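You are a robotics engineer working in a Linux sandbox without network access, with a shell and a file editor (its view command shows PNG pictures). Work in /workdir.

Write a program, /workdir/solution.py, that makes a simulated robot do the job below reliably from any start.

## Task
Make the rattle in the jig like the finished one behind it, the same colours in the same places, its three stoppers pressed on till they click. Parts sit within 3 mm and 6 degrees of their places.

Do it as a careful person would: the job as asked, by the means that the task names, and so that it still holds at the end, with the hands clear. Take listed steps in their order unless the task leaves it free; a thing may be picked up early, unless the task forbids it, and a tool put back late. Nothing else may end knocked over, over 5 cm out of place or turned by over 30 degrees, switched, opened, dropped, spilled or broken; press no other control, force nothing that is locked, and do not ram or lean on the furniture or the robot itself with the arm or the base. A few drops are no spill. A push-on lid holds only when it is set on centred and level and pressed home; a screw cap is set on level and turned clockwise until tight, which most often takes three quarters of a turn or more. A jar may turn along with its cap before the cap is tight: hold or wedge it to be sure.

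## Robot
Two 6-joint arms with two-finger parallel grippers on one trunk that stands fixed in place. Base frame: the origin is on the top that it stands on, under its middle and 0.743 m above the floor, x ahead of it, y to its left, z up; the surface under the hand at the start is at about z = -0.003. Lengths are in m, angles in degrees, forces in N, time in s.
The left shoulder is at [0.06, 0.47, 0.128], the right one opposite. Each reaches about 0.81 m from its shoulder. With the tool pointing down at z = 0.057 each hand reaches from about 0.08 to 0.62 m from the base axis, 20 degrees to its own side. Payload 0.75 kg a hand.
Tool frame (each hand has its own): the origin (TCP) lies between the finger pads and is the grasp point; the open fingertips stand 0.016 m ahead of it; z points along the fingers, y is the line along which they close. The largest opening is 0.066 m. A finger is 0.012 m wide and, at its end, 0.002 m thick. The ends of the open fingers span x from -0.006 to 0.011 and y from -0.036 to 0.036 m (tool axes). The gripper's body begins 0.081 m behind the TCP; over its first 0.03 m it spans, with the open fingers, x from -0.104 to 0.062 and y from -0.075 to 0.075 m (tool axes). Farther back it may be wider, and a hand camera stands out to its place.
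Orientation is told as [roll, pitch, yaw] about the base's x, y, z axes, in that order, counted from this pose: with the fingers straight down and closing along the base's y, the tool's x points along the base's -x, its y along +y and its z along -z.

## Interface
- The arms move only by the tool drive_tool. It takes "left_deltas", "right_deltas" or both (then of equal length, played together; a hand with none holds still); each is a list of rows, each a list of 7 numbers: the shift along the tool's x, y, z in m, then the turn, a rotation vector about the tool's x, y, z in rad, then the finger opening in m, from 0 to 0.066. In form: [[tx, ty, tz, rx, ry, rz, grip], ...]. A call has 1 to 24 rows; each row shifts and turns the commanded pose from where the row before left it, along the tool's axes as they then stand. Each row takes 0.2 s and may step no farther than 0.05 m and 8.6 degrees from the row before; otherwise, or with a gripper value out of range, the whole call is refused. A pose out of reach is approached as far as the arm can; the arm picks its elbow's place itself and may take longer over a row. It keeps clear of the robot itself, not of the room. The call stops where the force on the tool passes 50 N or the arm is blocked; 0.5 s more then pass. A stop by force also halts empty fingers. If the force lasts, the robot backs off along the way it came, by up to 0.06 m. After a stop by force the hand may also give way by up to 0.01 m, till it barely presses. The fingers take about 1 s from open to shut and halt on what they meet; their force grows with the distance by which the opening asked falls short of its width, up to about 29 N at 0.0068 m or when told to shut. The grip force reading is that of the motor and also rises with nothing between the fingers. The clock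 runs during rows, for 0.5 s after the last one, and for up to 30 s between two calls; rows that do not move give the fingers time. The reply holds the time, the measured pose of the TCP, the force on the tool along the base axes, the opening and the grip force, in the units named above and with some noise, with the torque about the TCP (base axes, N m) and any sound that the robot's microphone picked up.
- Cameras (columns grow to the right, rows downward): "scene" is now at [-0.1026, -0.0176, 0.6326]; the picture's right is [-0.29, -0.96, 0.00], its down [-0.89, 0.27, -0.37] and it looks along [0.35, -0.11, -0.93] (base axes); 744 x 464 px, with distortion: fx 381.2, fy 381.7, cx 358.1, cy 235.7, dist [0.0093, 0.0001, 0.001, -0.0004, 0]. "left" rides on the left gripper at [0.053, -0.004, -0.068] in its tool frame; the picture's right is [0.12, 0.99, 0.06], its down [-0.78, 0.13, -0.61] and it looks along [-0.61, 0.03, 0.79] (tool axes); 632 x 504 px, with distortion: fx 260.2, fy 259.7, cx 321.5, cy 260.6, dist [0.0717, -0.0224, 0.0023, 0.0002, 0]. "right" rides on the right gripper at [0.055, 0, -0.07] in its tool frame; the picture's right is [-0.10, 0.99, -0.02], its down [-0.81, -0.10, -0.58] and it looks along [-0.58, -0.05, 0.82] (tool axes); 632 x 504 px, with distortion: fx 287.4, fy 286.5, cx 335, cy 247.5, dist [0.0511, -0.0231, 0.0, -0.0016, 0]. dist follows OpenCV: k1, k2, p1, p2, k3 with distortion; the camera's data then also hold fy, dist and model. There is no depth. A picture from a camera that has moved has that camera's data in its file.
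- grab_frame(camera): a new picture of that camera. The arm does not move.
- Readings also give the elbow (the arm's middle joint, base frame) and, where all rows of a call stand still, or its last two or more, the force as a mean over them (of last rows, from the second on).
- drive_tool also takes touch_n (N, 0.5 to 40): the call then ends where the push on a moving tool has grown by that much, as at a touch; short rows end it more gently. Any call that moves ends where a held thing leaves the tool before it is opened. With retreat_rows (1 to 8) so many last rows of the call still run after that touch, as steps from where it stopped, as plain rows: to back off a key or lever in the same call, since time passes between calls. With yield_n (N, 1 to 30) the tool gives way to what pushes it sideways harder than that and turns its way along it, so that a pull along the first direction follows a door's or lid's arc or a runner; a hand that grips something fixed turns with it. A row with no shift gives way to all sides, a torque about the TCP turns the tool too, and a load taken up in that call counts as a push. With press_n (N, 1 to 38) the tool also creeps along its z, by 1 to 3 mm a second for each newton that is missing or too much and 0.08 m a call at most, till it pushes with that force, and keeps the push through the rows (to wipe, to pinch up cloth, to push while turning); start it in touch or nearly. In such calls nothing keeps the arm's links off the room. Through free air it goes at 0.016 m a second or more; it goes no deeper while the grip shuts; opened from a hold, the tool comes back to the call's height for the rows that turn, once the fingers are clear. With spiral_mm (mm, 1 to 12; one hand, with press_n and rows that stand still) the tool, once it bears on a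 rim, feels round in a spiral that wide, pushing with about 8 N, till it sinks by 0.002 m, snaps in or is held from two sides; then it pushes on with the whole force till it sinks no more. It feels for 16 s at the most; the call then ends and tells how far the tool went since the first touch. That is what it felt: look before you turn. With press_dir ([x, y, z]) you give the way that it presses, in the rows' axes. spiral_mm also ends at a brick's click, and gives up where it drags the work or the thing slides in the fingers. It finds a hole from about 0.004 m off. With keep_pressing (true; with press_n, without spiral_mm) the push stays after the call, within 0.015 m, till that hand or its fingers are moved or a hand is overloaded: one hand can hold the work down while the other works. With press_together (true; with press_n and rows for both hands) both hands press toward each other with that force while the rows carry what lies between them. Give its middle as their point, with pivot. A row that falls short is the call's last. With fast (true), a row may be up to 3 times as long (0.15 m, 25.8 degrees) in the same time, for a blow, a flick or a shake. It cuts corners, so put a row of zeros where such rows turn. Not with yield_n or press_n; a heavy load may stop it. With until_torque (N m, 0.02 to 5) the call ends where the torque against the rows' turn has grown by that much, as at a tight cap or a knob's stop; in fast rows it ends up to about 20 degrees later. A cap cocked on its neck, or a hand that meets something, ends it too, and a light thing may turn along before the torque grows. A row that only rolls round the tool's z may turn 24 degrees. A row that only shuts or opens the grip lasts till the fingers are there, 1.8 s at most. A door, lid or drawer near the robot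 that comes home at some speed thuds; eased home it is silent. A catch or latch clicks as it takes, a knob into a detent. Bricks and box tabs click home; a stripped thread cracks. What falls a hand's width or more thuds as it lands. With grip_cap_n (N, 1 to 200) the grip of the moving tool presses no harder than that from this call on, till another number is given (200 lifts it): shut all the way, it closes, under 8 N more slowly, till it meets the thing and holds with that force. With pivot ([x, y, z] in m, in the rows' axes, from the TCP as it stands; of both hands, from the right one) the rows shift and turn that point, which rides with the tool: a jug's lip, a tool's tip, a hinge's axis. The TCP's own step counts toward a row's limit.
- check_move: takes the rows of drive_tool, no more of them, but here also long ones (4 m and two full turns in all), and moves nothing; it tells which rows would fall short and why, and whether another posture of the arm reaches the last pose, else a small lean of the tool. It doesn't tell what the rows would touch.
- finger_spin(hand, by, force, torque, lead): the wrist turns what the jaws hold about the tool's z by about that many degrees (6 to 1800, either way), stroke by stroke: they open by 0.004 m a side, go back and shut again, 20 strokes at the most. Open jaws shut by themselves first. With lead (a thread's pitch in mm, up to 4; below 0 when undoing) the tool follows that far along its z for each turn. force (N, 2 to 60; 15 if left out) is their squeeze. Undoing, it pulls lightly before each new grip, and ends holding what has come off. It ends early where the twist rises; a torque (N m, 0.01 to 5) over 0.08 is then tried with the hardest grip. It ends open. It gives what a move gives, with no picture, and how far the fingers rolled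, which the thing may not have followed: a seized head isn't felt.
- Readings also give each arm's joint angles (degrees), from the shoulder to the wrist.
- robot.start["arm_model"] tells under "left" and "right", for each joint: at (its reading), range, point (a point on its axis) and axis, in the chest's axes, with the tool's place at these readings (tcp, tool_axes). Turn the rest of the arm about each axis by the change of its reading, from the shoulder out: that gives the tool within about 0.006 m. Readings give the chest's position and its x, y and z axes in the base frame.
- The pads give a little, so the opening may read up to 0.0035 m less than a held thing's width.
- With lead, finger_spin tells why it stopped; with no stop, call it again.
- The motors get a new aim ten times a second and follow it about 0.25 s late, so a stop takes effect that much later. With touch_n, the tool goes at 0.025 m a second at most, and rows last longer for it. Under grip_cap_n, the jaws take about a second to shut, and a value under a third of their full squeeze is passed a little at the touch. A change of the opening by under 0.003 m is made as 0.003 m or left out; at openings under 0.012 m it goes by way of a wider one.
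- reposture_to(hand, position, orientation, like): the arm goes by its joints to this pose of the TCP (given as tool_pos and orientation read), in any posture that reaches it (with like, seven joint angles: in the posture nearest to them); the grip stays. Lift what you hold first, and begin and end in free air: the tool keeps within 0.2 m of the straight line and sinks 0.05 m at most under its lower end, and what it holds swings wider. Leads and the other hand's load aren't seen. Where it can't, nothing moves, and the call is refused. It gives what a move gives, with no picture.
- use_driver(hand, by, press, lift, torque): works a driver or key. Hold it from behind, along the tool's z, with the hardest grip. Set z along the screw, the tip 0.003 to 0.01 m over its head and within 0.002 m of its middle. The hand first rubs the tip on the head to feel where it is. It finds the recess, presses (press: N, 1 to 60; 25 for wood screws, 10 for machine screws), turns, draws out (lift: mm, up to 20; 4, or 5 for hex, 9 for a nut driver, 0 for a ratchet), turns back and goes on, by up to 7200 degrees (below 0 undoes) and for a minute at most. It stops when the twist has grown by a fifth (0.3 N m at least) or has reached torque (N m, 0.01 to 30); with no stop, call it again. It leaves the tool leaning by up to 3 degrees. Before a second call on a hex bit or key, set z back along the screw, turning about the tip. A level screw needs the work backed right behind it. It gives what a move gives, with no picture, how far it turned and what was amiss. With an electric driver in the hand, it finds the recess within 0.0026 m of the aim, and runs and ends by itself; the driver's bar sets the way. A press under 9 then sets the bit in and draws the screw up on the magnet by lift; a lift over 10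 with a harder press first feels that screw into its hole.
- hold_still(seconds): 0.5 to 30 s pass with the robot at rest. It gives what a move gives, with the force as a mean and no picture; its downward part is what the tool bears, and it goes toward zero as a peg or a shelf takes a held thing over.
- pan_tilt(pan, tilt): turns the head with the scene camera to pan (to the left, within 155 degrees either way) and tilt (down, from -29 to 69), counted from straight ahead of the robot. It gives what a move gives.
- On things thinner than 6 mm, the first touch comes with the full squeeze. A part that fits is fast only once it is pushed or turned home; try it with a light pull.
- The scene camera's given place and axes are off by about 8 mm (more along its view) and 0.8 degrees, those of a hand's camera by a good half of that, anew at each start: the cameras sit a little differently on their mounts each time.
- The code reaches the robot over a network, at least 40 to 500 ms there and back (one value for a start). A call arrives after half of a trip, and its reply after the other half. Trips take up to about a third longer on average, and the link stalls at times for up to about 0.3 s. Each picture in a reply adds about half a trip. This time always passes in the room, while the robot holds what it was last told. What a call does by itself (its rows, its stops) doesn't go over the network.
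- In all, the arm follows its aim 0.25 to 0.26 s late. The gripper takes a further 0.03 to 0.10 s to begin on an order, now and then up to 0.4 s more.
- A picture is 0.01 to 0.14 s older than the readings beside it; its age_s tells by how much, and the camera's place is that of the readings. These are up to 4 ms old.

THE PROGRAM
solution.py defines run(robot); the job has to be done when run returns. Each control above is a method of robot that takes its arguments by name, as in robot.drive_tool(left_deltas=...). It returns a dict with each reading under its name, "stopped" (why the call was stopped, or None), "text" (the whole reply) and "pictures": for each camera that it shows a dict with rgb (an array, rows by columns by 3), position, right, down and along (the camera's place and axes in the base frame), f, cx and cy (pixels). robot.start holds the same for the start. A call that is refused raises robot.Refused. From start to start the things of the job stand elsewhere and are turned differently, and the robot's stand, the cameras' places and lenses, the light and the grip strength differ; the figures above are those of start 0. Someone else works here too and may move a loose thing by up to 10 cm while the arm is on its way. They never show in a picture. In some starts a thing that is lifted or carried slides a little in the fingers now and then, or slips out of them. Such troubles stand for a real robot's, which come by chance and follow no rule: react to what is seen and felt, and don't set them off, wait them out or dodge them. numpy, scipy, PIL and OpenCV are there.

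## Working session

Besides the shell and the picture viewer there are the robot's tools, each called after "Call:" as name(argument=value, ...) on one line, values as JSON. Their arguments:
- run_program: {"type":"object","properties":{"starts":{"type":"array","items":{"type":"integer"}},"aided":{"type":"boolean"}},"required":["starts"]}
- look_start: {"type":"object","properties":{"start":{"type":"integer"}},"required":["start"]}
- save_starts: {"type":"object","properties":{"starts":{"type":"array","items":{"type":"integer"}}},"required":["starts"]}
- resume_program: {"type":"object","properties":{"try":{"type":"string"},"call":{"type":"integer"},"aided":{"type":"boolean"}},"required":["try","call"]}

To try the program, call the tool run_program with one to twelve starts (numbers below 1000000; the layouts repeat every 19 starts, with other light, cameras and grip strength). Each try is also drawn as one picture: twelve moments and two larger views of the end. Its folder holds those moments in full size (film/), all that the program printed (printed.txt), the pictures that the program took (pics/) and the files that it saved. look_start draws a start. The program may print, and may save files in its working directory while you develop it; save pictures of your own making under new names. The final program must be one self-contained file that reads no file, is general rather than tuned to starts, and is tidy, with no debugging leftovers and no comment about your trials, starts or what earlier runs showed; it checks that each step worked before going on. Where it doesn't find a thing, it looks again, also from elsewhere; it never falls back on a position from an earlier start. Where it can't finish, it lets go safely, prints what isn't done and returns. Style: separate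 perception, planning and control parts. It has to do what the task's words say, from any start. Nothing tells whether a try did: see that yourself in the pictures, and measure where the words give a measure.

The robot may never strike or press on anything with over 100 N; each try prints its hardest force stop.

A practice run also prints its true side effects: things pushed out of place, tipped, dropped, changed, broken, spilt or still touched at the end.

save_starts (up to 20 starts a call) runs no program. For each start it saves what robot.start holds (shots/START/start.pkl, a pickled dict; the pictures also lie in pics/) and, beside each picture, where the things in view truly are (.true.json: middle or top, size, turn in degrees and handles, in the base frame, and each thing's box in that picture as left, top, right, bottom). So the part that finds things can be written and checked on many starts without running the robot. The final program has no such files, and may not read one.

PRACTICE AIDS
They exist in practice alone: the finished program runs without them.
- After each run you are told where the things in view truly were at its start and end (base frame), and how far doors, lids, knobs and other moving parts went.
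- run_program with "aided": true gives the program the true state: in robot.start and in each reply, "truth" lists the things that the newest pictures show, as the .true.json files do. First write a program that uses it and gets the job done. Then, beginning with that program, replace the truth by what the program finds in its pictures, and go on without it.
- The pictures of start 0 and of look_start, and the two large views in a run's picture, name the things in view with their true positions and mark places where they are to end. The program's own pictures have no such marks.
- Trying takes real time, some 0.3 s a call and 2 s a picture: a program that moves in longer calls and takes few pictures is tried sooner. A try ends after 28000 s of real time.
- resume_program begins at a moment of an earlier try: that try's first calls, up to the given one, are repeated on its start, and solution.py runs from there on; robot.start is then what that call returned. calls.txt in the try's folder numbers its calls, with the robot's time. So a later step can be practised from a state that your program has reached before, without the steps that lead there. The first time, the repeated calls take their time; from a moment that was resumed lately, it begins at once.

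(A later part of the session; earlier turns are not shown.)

```bash
cd /workdir && cat src/32_jig.py src/34_parts.py
```

```text
# ======================================================================================
# Perception: the jig, the boards and the calibration of arms and cameras
# ======================================================================================

JIG_BOXES = np.concatenate([[PLATE], RAILS, STICK, PINS])
JIG_WARMTH = np.array([0] + [1] * 6 + [0] * 3 + [-1])  # the last entry is the table
FIRST_PIN, SCREW = 7, -2


def first_hit(boxes, eye, points):
    """The box that each ray from the eye meets first (-1: none), and at what share of its way."""
    shares = (boxes - eye) / (points - eye + 1e-12)[:, None, None]
    enter, leave = shares.min(2).max(-1), shares.max(2).min(-1)
    enter = np.where((enter < leave) & (enter > 0), enter, np.inf)
    return np.where(np.isfinite(enter.min(1)), enter.argmin(1), -1), enter.min(1)


def seat(pin, layer):
    """The pose of a part on the stick."""
    return frame(origin=[PIN_X[pin], 0, SEATS[layer]])


def stack_bodies(pose, filled):
    """The parts on a stick that holds so many on each pin, as convex bodies."""
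    return [apply(pose @ seat(pin, layer), LAYERS[layer].points * 1.08)
            for pin, count in enumerate(filled) for layer in range(count)]


def jig_outline(eye, focal, filled):
    """The points of the jig's outline seen from the eye: tangents, outward ways, owners, signs."""
    pieces = []
    for owner, box in enumerate(JIG_BOXES[:5]):
        for axis, side, level in itertools.product((0, 1), repeat=3):
            along = np.arange(box[0, axis] + 2 * MM, box[1, axis] - MM, 4 * MM)
            points = np.tile([box[side, 0], box[side, 1], box[level, 2]], (len(along), 1))
            points[:, axis] = along
            pieces.append((points, np.eye(3)[axis], np.eye(3)[1 - axis] * (2 * side - 1) + UP * (2 * level - 1), owner))
    for number, x in enumerate(PIN_X):
        loop = silhouette(PIN + [x, 0, 0], eye, 50)
        bare = loop[:, 2] > np.r_[PADDLE_TOP, SEATS + [shape.half for shape in LAYERS]][filled[number]] + 3 * MM
        pieces.append((loop[bare], unit(np.roll(loop, 1, 0) - np.roll(loop, -1, 0))[bare],
                       (loop - loop.mean(0))[bare], FIRST_PIN + number))
    ring = circle(1.0, count=10)
    pieces += [(screw + SCREW_RADIUS * ring, np.cross(UP, ring), ring, SCREW) for screw in SCREWS]
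    points, tangents, outward = (np.vstack([np.broadcast_to(piece[k], piece[0].shape) for piece in pieces])
                                 for k in range(3))
    owners = np.concatenate([np.full(len(piece[0]), piece[3]) for piece in pieces])

    across = unit(np.cross(tangents, points - eye))
    outward = across * np.sign((across * outward).sum(1))[:, None]
    pixel = outward * length(points - eye)[:, None] / focal
    inside, beside, outside = (first_hit(JIG_BOXES, eye, points + k * pixel)[0] for k in (-1.5, 0.5, 3))
    signs = np.sign(JIG_WARMTH[inside] - JIG_WARMTH[outside])
    clean = (inside == owners) & (signs != 0) & (JIG_WARMTH[beside] == JIG_WARMTH[outside])
    seen = np.where(owners == SCREW, first_hit(JIG_BOXES, eye, points)[1] > 0.99, clean | (owners >= FIRST_PIN))
    seen &= (length(pixel) < 1.1 * MM) | ((owners >= 0) & (owners < FIRST_PIN))
    return points[seen], tangents[seen], outward[seen], owners[seen], signs[seen]


def relief(boxes, levels, step):
    """A grid of points on top of some boxes and on the table around them, and how warm each should look."""
    points = plane_grid(*abs(boxes[..., :2]).max((0, 1)) + 0.016, step)
    pattern = np.full(points.shape[:2], -0.7, np.float32)
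    for box, level in zip(boxes, levels):
        covered = ((points >= box[0]) & (points <= box[1]))[..., :2].all(-1)
        pattern[covered], points[covered, 2] = level, box[1, 2]
    return points, cv2.GaussianBlur(pattern, (0, 0), 0.8)


def match_from_above(view, boxes, levels, around, span, turns):
    """Find a flat pattern of warm and cool boxes near a pose: how well it matches, and its pose."""
    step = 4 * MM
    points, pattern = relief(boxes, levels, step)
    warm = cv2.GaussianBlur(warmth(view.rgb), (0, 0), 0.8)
    warm[view.hidden > 0] = np.percentile(warm, 30)
    grid = plane_grid(*points[-1, -1, :2] + span, step, boxes[0, 1, 2])
    best = (-1.0, around)
    for angle in turns:
        pose = around @ frame(turn(z=angle))
        scores = cv2.matchTemplate(view.sample(view.project(apply(pose, grid)), warm), pattern, cv2.TM_CCOEFF_NORMED)
        _, score, _, place = cv2.minMaxLoc(scores)
        if score > best[0]:
            offset = (np.array(place) - (np.array(scores.shape[::-1]) - 1) / 2) * step
            best = (score, pose @ frame(origin=[*offset, 0]))
    return best


class Calibration:
    """A Gaussian estimate of the joints' offsets, the cameras' mounts and the jig's pose and scale."""

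    JOINTS = {"left": slice(0, 6), "right": slice(6, 12)}
    MOUNT = {"left": slice(12, 18), "right": slice(18, 24), "scene": slice(24, 30)}
    JIG = slice(30, 35)
    WOBBLE = slice(35, 41)  # what the model leaves unexplained in one picture
    PLAY = slice(41, 44)  # the stick's shift and turn between the rails

    def __init__(self, kinematics, brackets):
        self.kinematics, self.brackets = kinematics, brackets
        joints = np.radians([2.5, 0.7, 0.7, 5.0, 2.5, 3.5])
        mount = [0.8 * DEG] * 3 + [3 * MM, 3 * MM, 6 * MM]
        head = [0.8 * DEG] * 3 + [6 * MM, 6 * MM, 12 * MM]
        self.state = np.r_[np.zeros(30), 0.3, 0.0, -4 * MM, 0.0, 1.0]
        self.covariance = np.diag(np.r_[joints, joints, mount, mount, head, 0.3, 0.3, 5 * MM, 1.0, 0.05] ** 2)
        self.play = np.zeros(3)
        self.filled = [0, 0, 0]  # how many parts are on each pin

    @property
    def scale(self):
        return self.state[34]

    @property
    def table(self):
        return self.state[32]

    def offsets(self, side):
        return self.state[self.JOINTS[side]]

    def jig(self, values=None):
        """The jig's frame, with its scale."""
        x, y, z, yaw, scale = (self.state if values is None else values)[self.JIG]
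        return frame(turn(z=yaw) * scale, [x, y, z])

    def stick(self, play=None):
        """The stick's frame within the jig's."""
        x, y, angle = self.play if play is None else play
        return frame(turn(z=angle), [x, y - angle * PIN_X[1], 0])

    def mount(self, name, values):
        return self.brackets.get(name, np.eye(4)) @ twist(values[self.MOUNT[name]])

    def carrier(self, view, values):
        """The true pose of the tool or the head that carries a camera."""
        if view.name == "scene":
            return view.nominal
        return self.kinematics[view.name].forward(view.joints + values[self.JOINTS[view.name]])

    def place(self, view):
        """Give a view the best known poses of its camera and its tool."""
        if view.name != "scene":
            view.joints = self.kinematics[view.name].inverse(view.nominal @ invert(self.brackets[view.name]))
        view.tool = self.carrier(view, self.state)
        view.pose = view.tool @ self.mount(view.name, self.state)

    def learn_from_fingers(self, views):
        """Correct a hand camera's mount by the open fingers' outline, which alone stays sharp in the views' mean."""
        view = views[0].without([])
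        view.rgb, opening = np.mean([one.rgb for one in views], 0), np.mean([one.opening for one in views])
        edges = [(TIP_FRONT, TIP_BACK - TIP_FRONT, [0, -1, 1], 10), (TIP_BACK, 0.04 * BACK_EDGE, [-1, -1, 0], 20),
                 (TIP_OUTER, 0.018 * OUTER_EDGE, [1, 0, 1], 16)]
        finger = np.concatenate([[(start + [0, opening / 2, 0] + share * way, way, out)
                                  for share in np.linspace(0.12, 0.88, count)] for start, way, out, count in edges])
        points, tangents, outward = np.concatenate([finger, finger * [1, -1, 1]]).transpose(1, 0, 2)

        def to_pixels(values, some):
            return view.pixels(apply(invert(self.mount(view.name, values)), some))

        def measure(values, reach):
            found, drop = find_edges(view, to_pixels(values, points), normals, reach, lambda c: -brightness(c))
            return len(points), lambda v: ((to_pixels(v, points) - found) * normals).sum(1)[drop > 0.1]

        normals = outward_normals(lambda some: to_pixels(self.state, some), points, tangents, outward)
        fit = fit_outline(measure, self.state, self.state, self.covariance, (14, 7, 4, 3))
        if fit.quality > 0.75:
            self.state, self.covariance = fit.values, fit.covariance
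        return fit.quality > 0.75

    def learn_from_jig(self, view, rough=None):
        """Fit the jig's edges, from a rough state if one is given; gives the stick's frame or None."""
        wobble = [0.15 * DEG] * 3 + [0.5 * MM] * 3 if view.name != "scene" else [0.2 * DEG] * 3 + [3 * MM] * 3
        mean = np.r_[self.state, np.zeros(6), self.play]
        covariance = block_diag(self.covariance, np.diag(np.r_[wobble, 0.4 * MM, 0.4 * MM, 0.2 * DEG] ** 2))

        def seen_from_camera(values):
            camera = self.carrier(view, values) @ twist(values[self.WOBBLE]) @ self.mount(view.name, values)
            return invert(camera) @ self.jig(values)

        def measure(values, reach):
            pose = seen_from_camera(values)
            outline = jig_outline(invert(pose)[:3, 3], view.focal[0], self.filled)
            pixels = view.pixels(apply(pose, outline[0]))
            uncovered = view.without(stack_bodies(view.pose @ pose, self.filled)).shows(pixels)
            shown = np.where(outline[3] >= FIRST_PIN, view.shows(pixels), uncovered)
            if shown.sum() < 40:
                return 0, None
            points, tangents, outward, owners, signs = (column[shown] for column in outline)
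            normals = outward_normals(lambda some: view.pixels(apply(pose, some)), points, tangents, outward)
            pins, screws = (owners >= FIRST_PIN)[:, None], (owners == SCREW)[:, None]

            def to_pixels(v):
                moved = np.where(pins, apply(self.stick(v[self.PLAY]), points), points)
                return view.pixels(apply(seen_from_camera(v), moved))

            def inwardness(colours):
                return np.select([pins, screws], [-length(chroma(colours)), 0.4 * brightness(colours)],
                                 signs[:, None] * warmth(colours))

            found, drop = find_edges(view, to_pixels(values), normals, reach, inwardness, 0.15 * pins)
            return len(points), lambda v: ((to_pixels(v) - found) * normals).sum(1)[drop > 0.04]

        if rough is None:
            fit = fit_outline(measure, mean, mean, covariance, (4, 3, 2) if view.name == "scene" else (10, 6, 4, 3))
        else:
            fit = fit_outline(measure, np.r_[rough, mean[35:]], mean, covariance, (24, 16, 10, 6, 4, 3))
        if fit.quality < (0.6 if rough is None else 0.7) or fit.matched < 50:
            return None
        self.state, self.covariance, self.play = fit.values[:35], fit.covariance[:35, :35], fit.values[self.PLAY]
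        self.place(view)
        return view.pose @ seen_from_camera(fit.values) @ self.stick()

    def find_jig(self, view):
        """Search the head camera's whole picture for the jig."""
        score, pose = match_from_above(view, JIG_BOXES[:7], JIG_WARMTH, frame(origin=[0.25, 0.0, self.table]),
                                       0.4, np.arange(0, 360, 4) * DEG)
        if score < 0.6:
            return False
        self.state[[30, 31, 33]] = *pose[:2, 3], heading(pose[:, 0])
        return self.learn_from_jig(view) is not None

    def search_jig(self, view):
        """A likely state in which the jig's wood lies on warm pixels, found by ever finer random steps."""
        points, pattern = relief(JIG_BOXES[:7], JIG_WARMTH, 6 * MM)
        warm = cv2.GaussianBlur(warmth(view.rgb), (0, 0), 2.0)

        def to_pixels(values):
            camera = self.carrier(view, values) @ self.mount(view.name, values)
            return view.pixels(apply(invert(camera) @ self.jig(values), points.reshape(-1, 3)))

        best, dice = self.state, np.random.default_rng(0)
        for spread in np.geomspace(1.3, 0.1, 12):
            states = np.vstack([best, dice.multivariate_normal(best, spread ** 2 * self.covariance, 120)])
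            pixels = np.array([to_pixels(values) for values in states])
            seen, meant = (np.ma.array(levels, mask=~view.shows(pixels)).anom(1).filled(0)
                           for levels in np.broadcast_arrays(view.sample(pixels, warm), pattern.ravel()))
            best = states[((seen * meant).sum(1) / (length(seen) + 0.1) / (length(meant) + 3)).argmax()]
        return best

    def track_jig(self, view, first=False):
        """The stick's frame in a hand's view, searched for if it is not where expected; else None."""
        stick = None if first else self.learn_from_jig(view)
        return self.learn_from_jig(view, self.search_jig(view)) if stick is None else stick


def finger_bodies(view):
    """The convex pieces of both fingers, in the base frame."""
    return [apply(view.tool, (piece + [0, view.opening / 2, 0]) * [1, way, 1])
            for piece in (BLADE, KNUCKLE) for way in (1, -1)]
# ======================================================================================
# Perception: the parts
# ======================================================================================


def likeness(colour, colours):
    """How much like a thing of this colour pixels look: about 1 more on it than beside it."""
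    red, green = np.moveaxis(chroma(colours), -1, 0)
    blue = np.maximum(-2 * (red + green) - 0.4, 0)
    if colour == "white":
        return 0.7 * np.log(colours.min(-1) + 12) - 0.8 * np.maximum(red + green, 0)
    if colour == "black":
        return -0.7 * np.log(colours.max(-1) + 12) - 0.7 * blue
    bleached = np.clip((colours[..., :2].min(-1) - 195) / 80, 0, 0.4)
    level = {"red": 3 * (red - 0.7 * abs(green) - 0.04), "green": 4 * np.minimum(-red, green),
             "yellow": 2.5 * (green - 2 * abs(red)) + 0.2 + bleached, "blue": blue,
             "orange": 3.5 * np.minimum(red, green + 0.1) + 0.5, "wood": 4 * warmth(colours)}[colour]
    return np.maximum(level, 0)


def likeness_picture(view, colour):
    if colour not in view.cache:
        view.cache[colour] = likeness(colour, cv2.GaussianBlur(view.rgb, (0, 0), 1.0))
    return view.cache[colour]


def find_spots(view, colour, plane, half):
    """The places on a level plane that stand out like a part of this colour, the best first."""
    step = 2 * MM
    points = apply(plane, plane_grid(*half, step))
    pixels = view.project(points)
    level = view.sample(pixels, likeness_picture(view, colour))
    radius = SHAPES[colour].radius / step
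    smooth = cv2.GaussianBlur(level, (0, 0), 0.8)
    ring = np.round(circle(radius + 3.5, count=12)[:, :2]).astype(int)
    around = np.sort([np.roll(smooth, shift, (0, 1)) for shift in ring], 0)[-3]
    ring = np.round(circle(0.5 * radius, count=8)[:, :2]).astype(int)
    within = np.sort([np.roll(smooth, shift, (0, 1)) for shift in ring], 0)[:6].mean(0)
    scores = (within - around) * view.shows(pixels)
    peaks = (scores > 0.08) & (scores == cv2.dilate(scores, np.ones((2 * round(1.3 * radius) + 1,) * 2)))
    return sorted(zip(scores[peaks], points[peaks]), key=lambda spot: -spot[0])


def loop_in_picture(view, pose, loop):
    """The pixels of a closed loop given in a thing's frame, and its outward normals."""
    pixels = view.project(apply(pose, loop))
    normals = unit((np.roll(pixels, 1, 0) - np.roll(pixels, -1, 0))[:, ::-1] * [-1, 1])
    return pixels, normals * np.sign(((pixels - pixels.mean(0)) * normals).sum())


def outline_of(view, shape, pose):
    return silhouette(shape.points, apply(invert(pose), view.pose[:3, 3]), 64 if shape.radius < 0.02 else 150)


def outline_contrast(view, thing, offsets=np.zeros((1, 1, 2))):
    """How much more like a thing it looks just inside its outline than outside, for each shift of it."""
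    pixels, normals = loop_in_picture(view, thing.pose, outline_of(view, thing.shape, thing.pose))
    level = likeness_picture(view, thing.colour)
    inside, outside = (view.sample(pixels + offsets + way * normals, level) for way in (-3, 3))
    shown = view.shows(pixels + offsets)
    return (np.clip(inside - outside, -0.5, 0.5) * shown).sum(1) / np.maximum(shown.sum(1), 0.6 * len(pixels))


def fit_thing(view, thing, turns, shifts, search):
    """Fit a thing to a view: the thing in its new pose, scored by the share of its outline that is met.

    turns and shifts tell by how much it may have moved, about and along the base's axes; search is
    how far away it is looked for. Blur and glare swell an outline, so that is fitted as well.
    """
    shape = thing.shape

    def posed(values):
        return frame(turn(*values[:3]) @ thing.pose[:3, :3], thing.centre + values[3:6])

    def edges(pixels, normals, reach):
        return find_edges(view, pixels, normals, reach, lambda colours: likeness(thing.colour, colours), 0.4)

    def measure(values, reach):
        loops = [(outline_of(view, shape, posed(values)), edges, 0.5 if shape.ring else 1.0, 1)]
        if shape.ring and unit(apply(invert(posed(values)), view.pose[:3, 3]))[2] > 0.35:
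            loops.append((circle(shape.ring, shape.half, 32), functools.partial(find_ridges, view), 2.0, 0))
        tried, matches = 0, []
        for points, finder, weight, swelling in loops:
            pixels, normals = loop_in_picture(view, posed(values), points)
            found, strength = finder(pixels + swelling * values[6] * normals, normals, reach)
            used = view.shows(pixels) & (strength > 0.07)
            tried += view.shows(pixels).sum()
            matches.append((points[used], found[used], weight * normals[used], np.full(used.sum(), weight * swelling)))
        points, found, normals, swelling = (np.concatenate(column) for column in zip(*matches))
        return tried, lambda v: ((view.project(apply(posed(v), points)) - found) * normals).sum(1) + swelling * v[6]

    if apply(invert(view.pose), thing.centre)[2] < 0.03:
        return Thing(thing.colour, thing.pose)
    span = search * view.focal[0] / length(thing.centre - view.pose[:3, 3])
    offsets = plane_grid(span, span, 2)[..., :2].reshape(-1, 1, 2)
    scores = outline_contrast(view, thing, offsets) * (1 - 0.15 * length(offsets[:, 0]) / (span + 2))
    outline = outline_of(view, shape, thing.pose)
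    expected = view.project(apply(thing.pose, outline))
    target, weights = expected + offsets[scores.argmax()], view.shows(expected)[:, None] / 3
    start = np.r_[np.zeros(6), 0.8 * (thing.colour == "white")]
    covariance = np.diag(np.r_[turns * np.ones(3), shifts * np.ones(3), 0.7] ** 2)
    covariance[3:6, 3:6] += thing.spread
    rough, _ = solve(lambda v: ((view.project(apply(posed(v), outline)) - target) * weights).ravel(),
                     start, start, covariance, 100.0)
    fit = fit_outline(measure, rough, start, covariance, (7, 5, 3, 3))
    return Thing(thing.colour, posed(fit.values), fit.matched / max(fit.tried, 30), fit.covariance[3:6, 3:6])


def confirmed(view, part):
    """Whether a known part is where it has been fitted."""
    return part.score > 0.5 and outline_contrast(view, part)[0] > 0.04


def recognised(view, part):
    """How surely a fitted outline is a part of its colour: from 0.7 to 1, or else 0."""
    pixels = view.project(apply(part.pose, outline_of(view, part.shape, part.pose)))
    inside = np.vstack([pixels + share * (pixels.mean(0) - pixels) for share in (0.15, 0.35, 0.55)])
    sureness = (part.score + outline_contrast(view, part)[0]) / 1.5
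    if sureness < 0.7 or not view.shows(inside).any():
        return 0
    hue = warmth(np.median(view.sample(inside[view.shows(inside)]), 0))
    bluer_than_table = np.percentile(warmth(view.rgb[::4, ::4]), 15) - 0.05
    low, high = {"blue": (-1, bluer_than_table), "black": (bluer_than_table, 0.2), "white": (-0.17, 0.17),
                 "orange": (0.3, 1)}.get(part.colour, (-1, 1))
    return sureness * (low < hue < high)


def locate_part(view, colour, point, scale, fallen):
    """The part that stands or lies near a point, or None. Only one that may have fallen is tried upside down."""
    def fitted(rotation, turns):
        return fit_thing(view, Thing(colour, frame(rotation * scale, point)), np.radians(turns), 10 * MM, 7 * MM)

    best = fitted(np.eye(3), 1.5)
    if best.score < 0.9:
        tilt, turns = (18, 6) if SHAPES[colour] is CAP else (90, [1.5, 1.5, 25])
        others = [(fitted(turn(z=angle * DEG) @ turn(y=tilt * DEG), turns), 0.08) for angle in range(0, 360, 40)]
        if fallen and SHAPES[colour] is not BEAD:
            others.append((fitted(turn(y=np.pi), 1.5), 0.16 if SHAPES[colour].ring else 0.08))
        other, handicap = max(others, key=lambda entry: entry[0].score - entry[1])
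        best = other if other.score > max(best.score + handicap, 0.7) else best
    best.score = recognised(view, best)
    return best if best.score else None
```

```bash
cd /workdir && cat src/36_bench.py src/40_planning.py src/50_control.py
```

```text
# ======================================================================================
# Perception: the map of the table
# ======================================================================================

SEEN_ONCE, SEEN_TWICE, JUST_HANDLED = 1, 2, 4  # added to the score of a part on the map


def name_colour(shape, colours, stopper):
    """The name of a part's colour, by samples of it; a stopper in the same light tells how bright white would be."""
    if shape is CAP:
        hues, tints = {"red": 0 * DEG, "yellow": 78 * DEG, "green": 140 * DEG}, chroma(colours)
        return min(hues, key=lambda name: abs(wrap(heading(length(tints) @ tints) - hues[name])))
    colour, bright = np.percentile(colours, 40, 0), np.median(stopper, 0).max()
    if likeness("blue", colour) > 0.2 and colour.max() > 0.3 * bright:
        return "blue"
    return "white" if colour.min() > 0.45 * bright else "black"


class Bench:
    """What is known of the things on the table."""

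    def __init__(self, calibration):
        self.calibration = calibration
        self.stand_from_jig = None
        self.boards = []
        self.parts = []  # the loose ones, and spots that may be some
        self.missing = None  # the colour of a part that is not where it should be

    @property
    def ground(self):
        """The jig's frame without its scale."""
        jig = self.calibration.jig()
        return frame(jig[:3, :3] / self.calibration.scale, jig[:3, 3])

    @property
    def stand(self):
        return self.ground @ self.stand_from_jig

    @property
    def rest(self):
        """The frame of the place on the handle where a bottle top changes hands."""
        return self.calibration.jig() @ self.calibration.stick() @ frame(origin=REST)

    def find_stand(self, view):
        """Look behind the jig for the row of three stoppers on the finished rattle."""
        known = self.stand_from_jig is not None
        around = self.stand_from_jig if known else frame(origin=[0, 0.25, 0])
        shifts = plane_grid(*(0.03, 0.04) if known else (0.1, 0.07), 2 * MM)
        beyond_wood = np.maximum(likeness_picture(view, "orange") - 0.9, 0)
        level = cv2.GaussianBlur(beyond_wood, (0, 0), 1.0 if view.name == "scene" else 5.0)

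        def orange(pin, aside):
            point = apply(around @ ON_STAND @ seat(pin, 3), [aside, 0, 0])
            return view.sample(view.project(apply(self.ground, point + shifts)), level)

        scores = np.cbrt(np.prod([np.maximum(orange(pin, 0) - (orange(pin, 0.025) + orange(pin, -0.025)) / 2, 0)
                                  for pin in range(3)], 0))
        if scores.max() > 0.15:
            self.stand_from_jig = shifted(around, shifts.reshape(-1, 3)[scores.argmax()])
        return scores.max() > 0.15

    def read_pattern(self, view):
        """The finished rattle's colours, pin by pin from the bottom up, or None."""
        pattern = []
        for pin in range(3):
            guess = Thing("orange", self.stand @ ON_STAND @ seat(pin, 3))
            stopper = fit_thing(view, guess, 0.5 * DEG, 4 * MM, 10 * MM)
            front = heading(apply(invert(stopper.pose), view.pose[:3, 3]))
            colours = []
            for shape, height in zip(LAYERS, SEATS - SEATS[3] - [0, 3 * MM, 0, 0]):
                points = [turn(z=front + angle) @ [0.95 * shape.radius, 0, height] for angle in np.linspace(-1.1, 1.1, 21)]
                pixels = view.project(apply(stopper.pose, points))
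                if stopper.score < 0.5 or view.shows(pixels).mean() < 0.6:
                    return None
                colours.append(view.sample(pixels[view.shows(pixels)]))
            pattern.append((*(name_colour(LAYERS[k], colours[k], colours[3]) for k in range(3)), "orange"))
        return tuple(pattern)

    def open_table(self, view):
        """A copy of a view in which the stand, the robot's feet and the mounted parts are hidden."""
        bodies = [apply(self.stand, corners(box)) for box in STAND] + [corners(box) for box in ROBOT[:5]]
        return view.without(bodies + stack_bodies(self.calibration.jig(), self.calibration.filled), 1)

    def find_boards(self, view):
        jig = self.calibration.jig()
        view, self.boards = self.open_table(view).without([apply(jig, corners(PLATE))], 0), []
        for _ in range(2):
            score, pose = match_from_above(view, BOARD[None], [1], jig, 0.55, np.arange(0, 180, 4) * DEG)
            if score > 0.65:
                self.boards.append(fit_thing(view, Thing("wood", pose), [1e-4, 1e-4, 3 * DEG], [0.01, 0.01, 1e-4], 4 * MM))
                view.hide(self.boards[-1].points, 0)
        return len(self.boards) == 2

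    def spot_parts(self, view):
        """Take the likeliest spots of each colour in a head camera's view for the loose parts."""
        view = self.open_table(view)
        plane = frame(origin=[0.2, 0, self.calibration.table + 14 * MM])
        self.parts = [Thing(colour, frame(np.eye(3) * self.calibration.scale, point), min(score, 1.0))
                      for colour in PART_COLOURS for score, point in find_spots(view, colour, plane, (0.45, 0.68))[:4]]

    def examine(self, views, point):
        """Bring the map up to date around a point by two views from near by; gives the parts seen in both."""
        views = [self.open_table(view) for view in views]
        for number, board in enumerate(self.boards):
            if length(board.centre - point) < 0.16:
                found = fit_thing(views[0], board, [1e-4, 1e-4, 3 * DEG], [0.01, 0.01, 2 * MM], 20 * MM)
                self.boards[number] = found if found.score > 0.6 else board
        plane = frame(origin=[*point[:2], self.calibration.table + 14 * MM])
        seen = []
        for colour, (first, second) in itertools.product(PART_COLOURS, (views, views[::-1])):
            for score, spot in find_spots(first, colour, plane, (0.15, 0.15))[:4]:
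                known = any(part.colour == colour and length((part.centre - spot)[:2]) < 12 * MM for part in seen)
                if known or score < 0.12:
                    continue
                part = locate_part(first, colour, spot, self.calibration.scale, colour == self.missing)
                if part is not None:
                    again = fit_thing(second, part, np.radians([1.5, 1.5, 10]), 0.7 * MM, 12 * MM)
                    sureness = recognised(second, again)
                    again.score, part.score = SEEN_TWICE + (part.score + sureness) / 2, SEEN_ONCE + part.score
                    seen.append(again if sureness else part)
        unseen = [part for part in self.parts if length(part.centre - point) > 0.1 or not any(
            view.shows(view.project(part.centre + circle(part.radius + 5 * MM))).all() for view in views)]
        self.parts = []
        for part in sorted(seen, key=lambda part: -part.score) + unseen:
            if all(length(part.centre - other.centre) > 13 * MM for other in self.parts):
                self.parts.append(part)
        return [part for part in self.parts if part in seen and part.score > SEEN_TWICE]

    def obstacles(self, spare=None):
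        """All that stands on the table, but for one part, as rows of x, y, yaw, half sizes, rounding and top.

        A doubtful spot on the jig is taken for a piece of the jig.
        """
        def block(pose, box):
            middle, half = apply(pose, box.mean(0)), length(pose[:3, 0]) * (box[1] - box[0]) / 2
            return [*middle[:2], heading(pose[:, 0]), *half[:2], 0, middle[2] + half[2]]

        def post(point, radius, height):
            return [*point[:2], 0, 0, 0, radius, point[2] + height]

        jig = self.calibration.jig()
        rows = [block(np.eye(4), box) for box in ROBOT] + [block(jig, box) for box in JIG_BOXES]
        rows += [post(arm.shoulder, 0.075, 0.17) for arm in self.calibration.kinematics.values()]
        rows += [block(self.stand, box) for box in (*STAND, BEYOND_STAND)]
        rows += [post(body.mean(0), np.ptp(body[:, 0]) / 2, np.ptp(body[:, 2]) / 2)
                 for body in stack_bodies(jig, self.calibration.filled)]
        for board in self.boards:
            rows += [block(board.pose, BOARD)] + [post(peg, 2 * MM, 6 * MM) for peg in apply(board.pose, BOARD_PEGS)]
        rows += [post(part.centre, part.radius, part.half) for part in self.parts if part is not spare
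                 and (part.score > SEEN_TWICE or (abs(apply(invert(jig), part.centre)) > PLATE[1])[:2].any())]
        return np.array(rows)
# ======================================================================================
# Planning
# ======================================================================================

TIP = (TIP_FRONT + TIP_BACK) / 2
PAD = TIP - 4.5 * MM * UP  # where the middle of a held part lies in the tool's frame
FINGER_POINTS = np.array([[x, y, 16 - up] for up in (0, 3, 6, 9, 13, 18, 24, 32, 42)
                          for x in np.linspace(-3 - 0.16 * up, 8 + 0.27 * up, 4) for y in (0, 2 + 0.27 * up)]) * MM
PALM_POINTS = np.vstack([[[x, y, -81] for x in np.linspace(-104, 62, 7) for y in np.linspace(-75, 75, 7)],
                         corners(np.array([[35, -30, -130], [80, 30, -66]])),
                         circle(60, -150, 8), circle(60, -220, 8)]) * MM
HEAD_POSES = ((0.0, 60.0), (-30.0, 66.0), (30.0, 66.0), (0.0, 50.0))  # pan and tilt in degrees
SWERVES = np.radians(sorted(np.arange(-180, 180, 7.5), key=abs))
PITCHES = np.radians([0, -8, 8, -15, 15, -22, 22, -28, 28, -34, 34])


def hand_pose(point, yaw, pitch=0.0, own=PAD):
    """The tool facing along yaw, its fingers swung forward by pitch, with its own point at a point."""
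    rotation = turn(z=yaw) @ turn(y=-pitch) @ FINGERS_DOWN
    return frame(rotation, point - rotation @ own)


def facing(pose):
    return heading(pose[:, 1]) - 90 * DEG


def level_distances(points, obstacles):
    """The distance of each point from each obstacle as seen from above; negative inside."""
    x, y, yaw, half_x, half_y, rounding, _ = obstacles.T
    offset = (points[:, :1] - x + 1j * (points[:, 1:2] - y)) * np.exp(-1j * yaw)
    along, across = abs(offset.real) - half_x, abs(offset.imag) - half_y
    return np.hypot(np.maximum(along, 0), np.maximum(across, 0)) + np.minimum(np.maximum(along, across), 0) - rounding


@dataclass
class Grasp:
    pose: np.ndarray
    opening: float
    cost: float
    pinch: bool  # the fingertips cannot get under the rim of a bottle top


class Planner:
    """Chooses poses and paths that the arms can reach and that keep clear of the things."""

    def __init__(self, bench):
        self.bench, self.calibration = bench, bench.calibration

    def shoulder(self, side):
        return self.calibration.kinematics[side].shoulder

    def bearing(self, side, point):
        return heading(point - self.shoulder(side))

    def outward(self, side, point, angle):
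        """The rotation that swings the fingers away from the shoulder."""
        return turn(*angle * np.cross(turn(z=self.bearing(side, point))[:, 0], UP))

    def reaches(self, side, pose, rise=0.0):
        kinematics = self.calibration.kinematics[side]
        wrist = apply(pose, -kinematics.links[2] * UP)
        return (length((wrist - kinematics.shoulder)[:2]) > 0.13
                and abs(wrap(facing(pose) - self.bearing(side, wrist))) < 155 * DEG
                and all(kinematics.slack(kinematics.inverse(shifted(pose, UP * up)) - self.calibration.offsets(side)) > 0
                        for up in {0.0, rise}))

    def gaps(self, pose, opening, obstacles):
        """The room around each point of the hand, less a margin that grows away from the fingertips."""
        finger = np.vstack([FINGER_POINTS, KNUCKLE]) + [0, opening / 2, 0]
        own = np.vstack([finger, finger * [1, -1, 1], PALM_POINTS])
        points = apply(pose, own)
        room = np.maximum(level_distances(points, obstacles), points[:, 2:] - obstacles[:, 6]).min(1)
        return np.minimum(room, points[:, 2] - self.calibration.table) - 0.08 * (TIP_Z - own[:, 2])

    def free(self, side, pose):
        return self.reaches(side, pose, 0.02) and self.gaps(pose, MAX_OPENING, self.bench.obstacles()).min() > 15 * MM

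    def swing(self, side, start, goal, tuck):
        """A path around the shoulder, drawn in by tuck half way."""
        shoulder = self.shoulder(side) * [1, 1, 0]
        ends, leans = [], []
        for pose in (start, goal):
            bearing = self.bearing(side, pose[:3, 3])
            ends.append([length((pose[:3, 3] - shoulder)[:2]), pose[2, 3], bearing, bearing + wrap(facing(pose) - bearing)])
            leans.append(frame(turn(z=-facing(pose)) @ pose[:3, :3]))
        steps = abs(np.subtract(*ends)) / [0.035, 0.035, 4 * DEG, 7.5 * DEG]
        path = []
        for share in np.linspace(0, 1, int(steps.max() + tuck / 0.03) + 3):
            radius, height, bearing, yaw = np.average(ends, 0, [1 - share, share])
            point = shoulder + turn(z=bearing) @ [radius - tuck * np.sin(np.pi * share), 0, height]
            path.append(frame(turn(z=yaw) @ blend(*leans, share)[:3, :3], point))
        return path

    def hop(self, side, start, goal, opening):
        """The lowest clear path that rises, swings across and comes down on the goal, or None."""
        obstacles = self.bench.obstacles()

        def clear(pose):
            return self.reaches(side, pose) and all(
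                self.gaps(shifted(pose, -20 * MM * UP), width, obstacles).min() > 0
                and self.gaps(pose, width, obstacles)[:len(FINGER_POINTS)].min() > 20 * MM for width in (0.0, opening))

        for height, tuck in itertools.product(self.calibration.table + np.arange(0.06, 0.27, 0.015), (0, 0.06, 0.14)):
            first, last = (shifted(pose, UP * max(height - pose[2, 3], 0)) for pose in (start, goal))
            path = self.swing(side, first, last, tuck)
            if all(clear(pose) for pose in path[:0:-1]):
                return path + [goal]
        return None

    def drawn_in(self, side, bearing, radius=0.2):
        return hand_pose(self.shoulder(side) + turn(z=bearing) @ [radius, 0, 0.1], bearing)

    def route(self, side, start, goal, opening):
        """A clear path, if need be by way of poses near the shoulder, or None."""
        hubs = [self.drawn_in(side, self.bearing(side, pose[:3, 3])) for pose in (start, goal)]
        for stops in ([], hubs[:1], hubs[1:], hubs):
            legs = [self.hop(side, *ends, opening) for ends in zip([start, *stops], [*stops, goal])]
            if all(legs):
                return sum(legs, [])
        return None

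    def parkings(self, side):
        inward = -np.sign(self.shoulder(side)[1])
        poses = (self.drawn_in(side, inward * bearing) for bearing in np.radians([0, 15, -15, 30, -30, 45, 60, 75, 90]))
        return (pose for pose in poses if self.free(side, pose))

    def viewpoints(self, side, point, yaw, height, behind):
        """Poses with the camera so high over and so far behind a point, facing about along yaw."""
        camera = self.calibration.brackets[side][:3, 3]
        choices = itertools.product(np.arange(-180, 180, 15) * DEG, np.arange(-16, 50, 8) * DEG, (0, 0.03, 0.07))
        for swerve, lean, rise in sorted(choices, key=lambda c: abs(c[0]) + 3 * abs(c[1]) + 20 * c[2]):
            leaning = self.outward(side, point, lean) @ turn(z=yaw + swerve)
            sight, rotation = leaning @ [behind, 0, -height - rise], leaning @ FINGERS_DOWN
            pose = frame(rotation, point + sight * (height + rise) / min(sight[2], -0.01) - rotation @ camera)
            if self.free(side, pose):
                yield pose

    def threading_side(self):
        middle = apply(self.calibration.jig(), [PIN_X[1], 0, 0])
        return min(SIDES, key=lambda side: length(middle - self.shoulder(side)))

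    def on_rest(self, point):
        return (abs(apply(invert(self.bench.rest), point) - 3 * MM * UP) < [0.02, 0.012, 0.008]).all()

    def side_for(self, point, now=None):
        """The arm that takes a part at a point: the threading one if it reaches it."""
        side = self.threading_side()
        reach = {name: length((point - self.shoulder(name))[:2]) - 0.02 * (name == now) for name in SIDES}
        near = reach[side] < (0.58 if now in (None, side) else 0.55)
        return side if near or self.on_rest(point) else min(reach, key=reach.get)

    def grip_point(self, part):
        """A part's middle; on the handle the fingers must close about the handle's middle."""
        if not self.on_rest(part.centre):
            return part.centre
        return apply(self.bench.rest, apply(invert(self.bench.rest), part.centre) * [1, 0, 1])

    def grasps(self, side, part, yaw_now):
        """The ways for one hand to take a part across its axis, its top toward the palm, the best first."""
        point, obstacles, grasps = self.grip_point(part), self.bench.obstacles(part), []
        bearing = self.bearing(side, point)
        skirt_down = part.shape is CAP and part.axis[2] > 0
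        depths = [(6.5 * MM, False), (part.half, True)] if skirt_down else [(min(4.5 * MM, 0.56 * part.half), False)]
        ahead = heading(part.axis) if abs(part.axis[2]) < 0.98 else heading(self.bench.rest[:, 0])
        for yaw, pitch, (depth, pinch) in itertools.product(ahead + SWERVES, PITCHES, depths):
            pose = hand_pose(point, yaw, pitch, TIP - depth * UP)
            _, across, along = part.axis @ pose[:3, :3]
            if abs(across) > 0.1 or not self.reaches(side, pose, 0.06):
                continue
            tilt = np.arccos(np.clip(abs(along) if part.shape is BEAD else -along, -1, 1))
            tested = shifted(pose, UP * (0 if depth > 6 * MM else 3 * MM))
            shut = self.gaps(tested, 2 * part.radius, obstacles)
            for slack in (14 * MM, 8 * MM):
                gaps = np.minimum(shut, self.gaps(tested, 2 * part.radius + slack, obstacles))
                cost = (np.exp(-gaps / (2.5 * MM)).sum() / 3 - 60 * slack + 8 * tilt + 100 * pinch
                        + 0.1 * abs(wrap(yaw - bearing)) + 0.3 * abs(wrap(yaw - yaw_now)))
                opening = 2 * (part.radius + length(point - part.centre)) + slack
                grasps += [Grasp(pose, opening, cost, pinch)] * int(gaps.min() > 0)
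        return sorted(grasps, key=lambda grasp: grasp.cost)

    def carries(self, side, held, point, yaw, lean):
        """Tool poses that hold a part with its foot at a point, facing about along yaw.

        The part is as upright as the hand's room and reach allow, and leans by no more than is given.
        """
        righting = turn_vector(turn_between(FINGERS_DOWN @ held.axis, UP))
        obstacles = self.bench.obstacles()
        for angle, swerve in sorted(itertools.product(np.linspace(0, lean, int(lean / (6 * DEG)) + 3), SWERVES),
                                    key=lambda choice: 15 * choice[0] + abs(choice[1])):
            eased = turn(*unit(righting) * max(length(righting) - angle, 0))
            for rotation in (turn(z=yaw + swerve) @ eased,
                             self.outward(side, point, min(angle, 30 * DEG)) @ turn(z=yaw + swerve) @ turn(*righting)):
                pose = frame(rotation @ FINGERS_DOWN, point) @ frame(origin=-held.centre)
                pose = shifted(pose, UP * max(point[2] - apply(pose, held.points)[:, 2].min(),
                                              self.calibration.table - apply(pose, BLADE)[:, 2].min()))
                if self.reaches(side, pose, 0.025) and all(
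                        self.gaps(shifted(pose, UP * 2 * MM), 2 * held.radius + slack, obstacles).min() > 0
                        for slack in (0, 12 * MM)):
                    yield pose
                    break

    def sweep(self, shape):
        """Places to look at all over the table, those near where such parts are kept first."""
        points = plane_grid(0.51, 0.17, 0.17, 14 * MM).reshape(-1, 3)
        return apply(self.bench.ground, points[np.argsort(length(points - [-0.3 if shape is CAP else 0.3, 0, 0]))])

    def free_spots(self, sides):
        """Bare places on the table within easy reach of these arms, the best first."""
        points = (plane_grid(0.3, 0.6, 0.02) + [0.25, 0, self.calibration.table]).reshape(-1, 3)
        obstacles = self.bench.obstacles()
        room = level_distances(points, obstacles)
        reach = np.max([length((points - self.shoulder(side))[:, :2]) for side in sides], 0)
        away = length(points - self.bench.ground[:3, 3])
        merit = np.minimum(room - np.clip(obstacles[:, 6], 0, 0.08), 0.07).min(1) - 0.1 * abs(reach - 0.38) - 0.1 * away
        return [points[k] for k in np.argsort(-merit) if room[k].min() > 0.03 and 0.22 < reach[k] < 0.55 and away[k] < 0.35]
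# ======================================================================================
# Control
# ======================================================================================


class Mishap(Exception):
    """A step did not work out; it may be tried again."""


class NoWay(Mishap):
    """The arm cannot get to a place."""


def read_pose(reply, side):
    rotation = Rotation.from_euler("xyz", reply[f"{side}_orientation"], degrees=True).as_matrix()
    return frame(rotation @ FINGERS_DOWN, reply[f"{side}_tool_pos"])


class Arm:
    """Moves one hand to true poses, allowing for the joints' offsets and their friction."""

    PLAY = np.radians([0.12, 0.27, 0.32, 0.1, 0.14, 0.1])  # how far a moving joint trails its command
    PLAY_BY_REACH = np.radians([0, 1.55, 0, 0, 0, 0])
    STIFFNESS = np.array([100, 290, 250, 80, 50, 10])  # N m per radian
    HARDEST_PUSH = 43.0

    def __init__(self, robot, side, calibration):
        self.robot, self.side, self.calibration = robot, side, calibration
        self.kinematics = calibration.kinematics[side]
        self.reply = robot.start
        self.command = read_pose(self.reply, side)
        self.width = min(self.opening, MAX_OPENING)
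        self.lag = np.zeros(6)
        self.closed = self.clicked = False

    @property
    def opening(self):
        return self.reply[f"{self.side}_opening"]

    @property
    def gripping(self):
        return self.opening > self.width + 2 * MM

    @property
    def push(self):
        return self.reply[f"{self.side}_ft_force"][2]

    @property
    def joints(self):
        return self.kinematics.inverse(read_pose(self.reply, self.side))

    @property
    def pose(self):
        return self.kinematics.forward(self.joints + self.calibration.offsets(self.side))

    def drive(self, commands, **options):
        """Send commanded poses as rows, cut into steps that the robot accepts."""
        poses = [self.command]
        for command in commands:
            step = invert(poses[-1]) @ command
            count = int(max(length(step[:3, 3]) / 0.048, length(turn_vector(step[:3, :3])) / (8.4 * DEG))) + 1
            poses += [blend(poses[-1], command, (k + 1) / count) for k in range(count)]
        steps = [invert(before) @ after for before, after in zip(poses, poses[1:])]
        rows = [np.r_[step[:3, 3], turn_vector(step[:3, :3]), self.width].tolist() for step in steps]
        self.command = poses[-1]
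        for first in range(0, len(rows), 24):
            self.reply = self.robot.drive_tool(**{f"{self.side}_deltas": rows[first:first + 24]}, **options)
            self.clicked |= any(sound in str(self.reply.get("heard")) for sound in ("snap", "click"))
            trouble = self.reply["stopped"] or next((key for key in self.reply if "out of reach" in key), None)
            if trouble:
                self.command, self.lag = read_pose(self.reply, self.side), np.zeros(6)
                raise (Mishap if self.reply["stopped"] else NoWay)(trouble)

    def follow(self, path):
        """Pass through true poses; each joint's command leads it by its play."""
        joints = self.joints
        bias = np.clip(wrap(self.kinematics.inverse(self.command) - joints - self.lag), -4 * DEG, 4 * DEG)
        commands = []
        for pose in path:
            target = self.kinematics.inverse(pose) - self.calibration.offsets(self.side)
            play = self.PLAY + self.PLAY_BY_REACH * length((pose[:3, 3] - self.kinematics.shoulder)[:2])
            self.lag = np.clip(self.lag + 8 * (target - joints), -play, play)
            commands.append(self.kinematics.forward(target + bias + self.lag))
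            joints = target
        self.drive(commands)

    def glide(self, goal, step=8 * MM):
        """Go straight to a pose in steps of the given length."""
        start = self.pose
        count = int(length((goal - start)[:3, 3]) / step) + 1
        self.follow([blend(start, goal, (k + 1) / count) for k in range(count)])

    def settle(self, goal, sideways=0.8 * MM, upward=1.0 * MM):
        """Correct the pose till the fingertips are where the goal has them; the wrist does the last bit."""
        for _ in range(8):
            pose = self.pose
            miss = apply(goal, PAD) - apply(pose, PAD)
            if miss[2] < 0 and self.push > 15:
                break
            if abs(miss[2]) > upward or length(miss[:2]) > max(3 * MM, sideways):
                self.follow([goal])
            elif length(miss[:2]) > sideways:
                wrist = apply(pose, -self.kinematics.links[2] * UP)
                lever = apply(pose, PAD) - wrist
                self.follow([frame(turn_between(lever, lever + miss * [1, 1, 0]), wrist) @ shifted(pose, -wrist)])
            else:
                break

    def set_width(self, width, squeeze=200):
        """Move the fingers and wait till they are there or have met something."""
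        self.closed = width < self.opening
        self.width = float(np.clip(width, 0, MAX_OPENING))
        for _ in range(6):
            before = self.opening
            self.drive([self.command] * 3, grip_cap_n=squeeze)
            if min(abs(self.opening - before), abs(self.opening - self.width)) < 1 * MM:
                break

    def rise(self, height=0.03):
        self.glide(shifted(self.pose, UP * height))

    def press(self):
        """Push straight down, ever harder, till there is a click or the push is as hard as it may be.

        Each joint is wound up by the torque that the push asks of it, so that the fingertips do not drag.
        """
        start, joints = self.kinematics.inverse(self.command), self.kinematics.inverse(self.pose)
        levers = np.array([(apply(self.pose, TIP) - apply(self.kinematics.forward(joints + step), TIP))[2] / 1e-5
                           for step in 1e-5 * np.eye(6)])
        for force in np.arange(4, 64, 4):
            if self.clicked or self.push > self.HARDEST_PUSH:
                break
            self.drive([self.kinematics.forward(start + force * levers / self.STIFFNESS)])
        self.drive([blend(self.command, self.kinematics.forward(start), share) for share in (0.25, 0.5, 0.75, 1.0)])

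    def look(self):
        """A new view of the hand's camera, with the fingers hidden."""
        view = View(self.side, self.robot.grab_frame(camera=self.side)["pictures"][self.side])
        view.opening = self.opening
        self.calibration.place(view)
        return view.without(finger_bodies(view))
```

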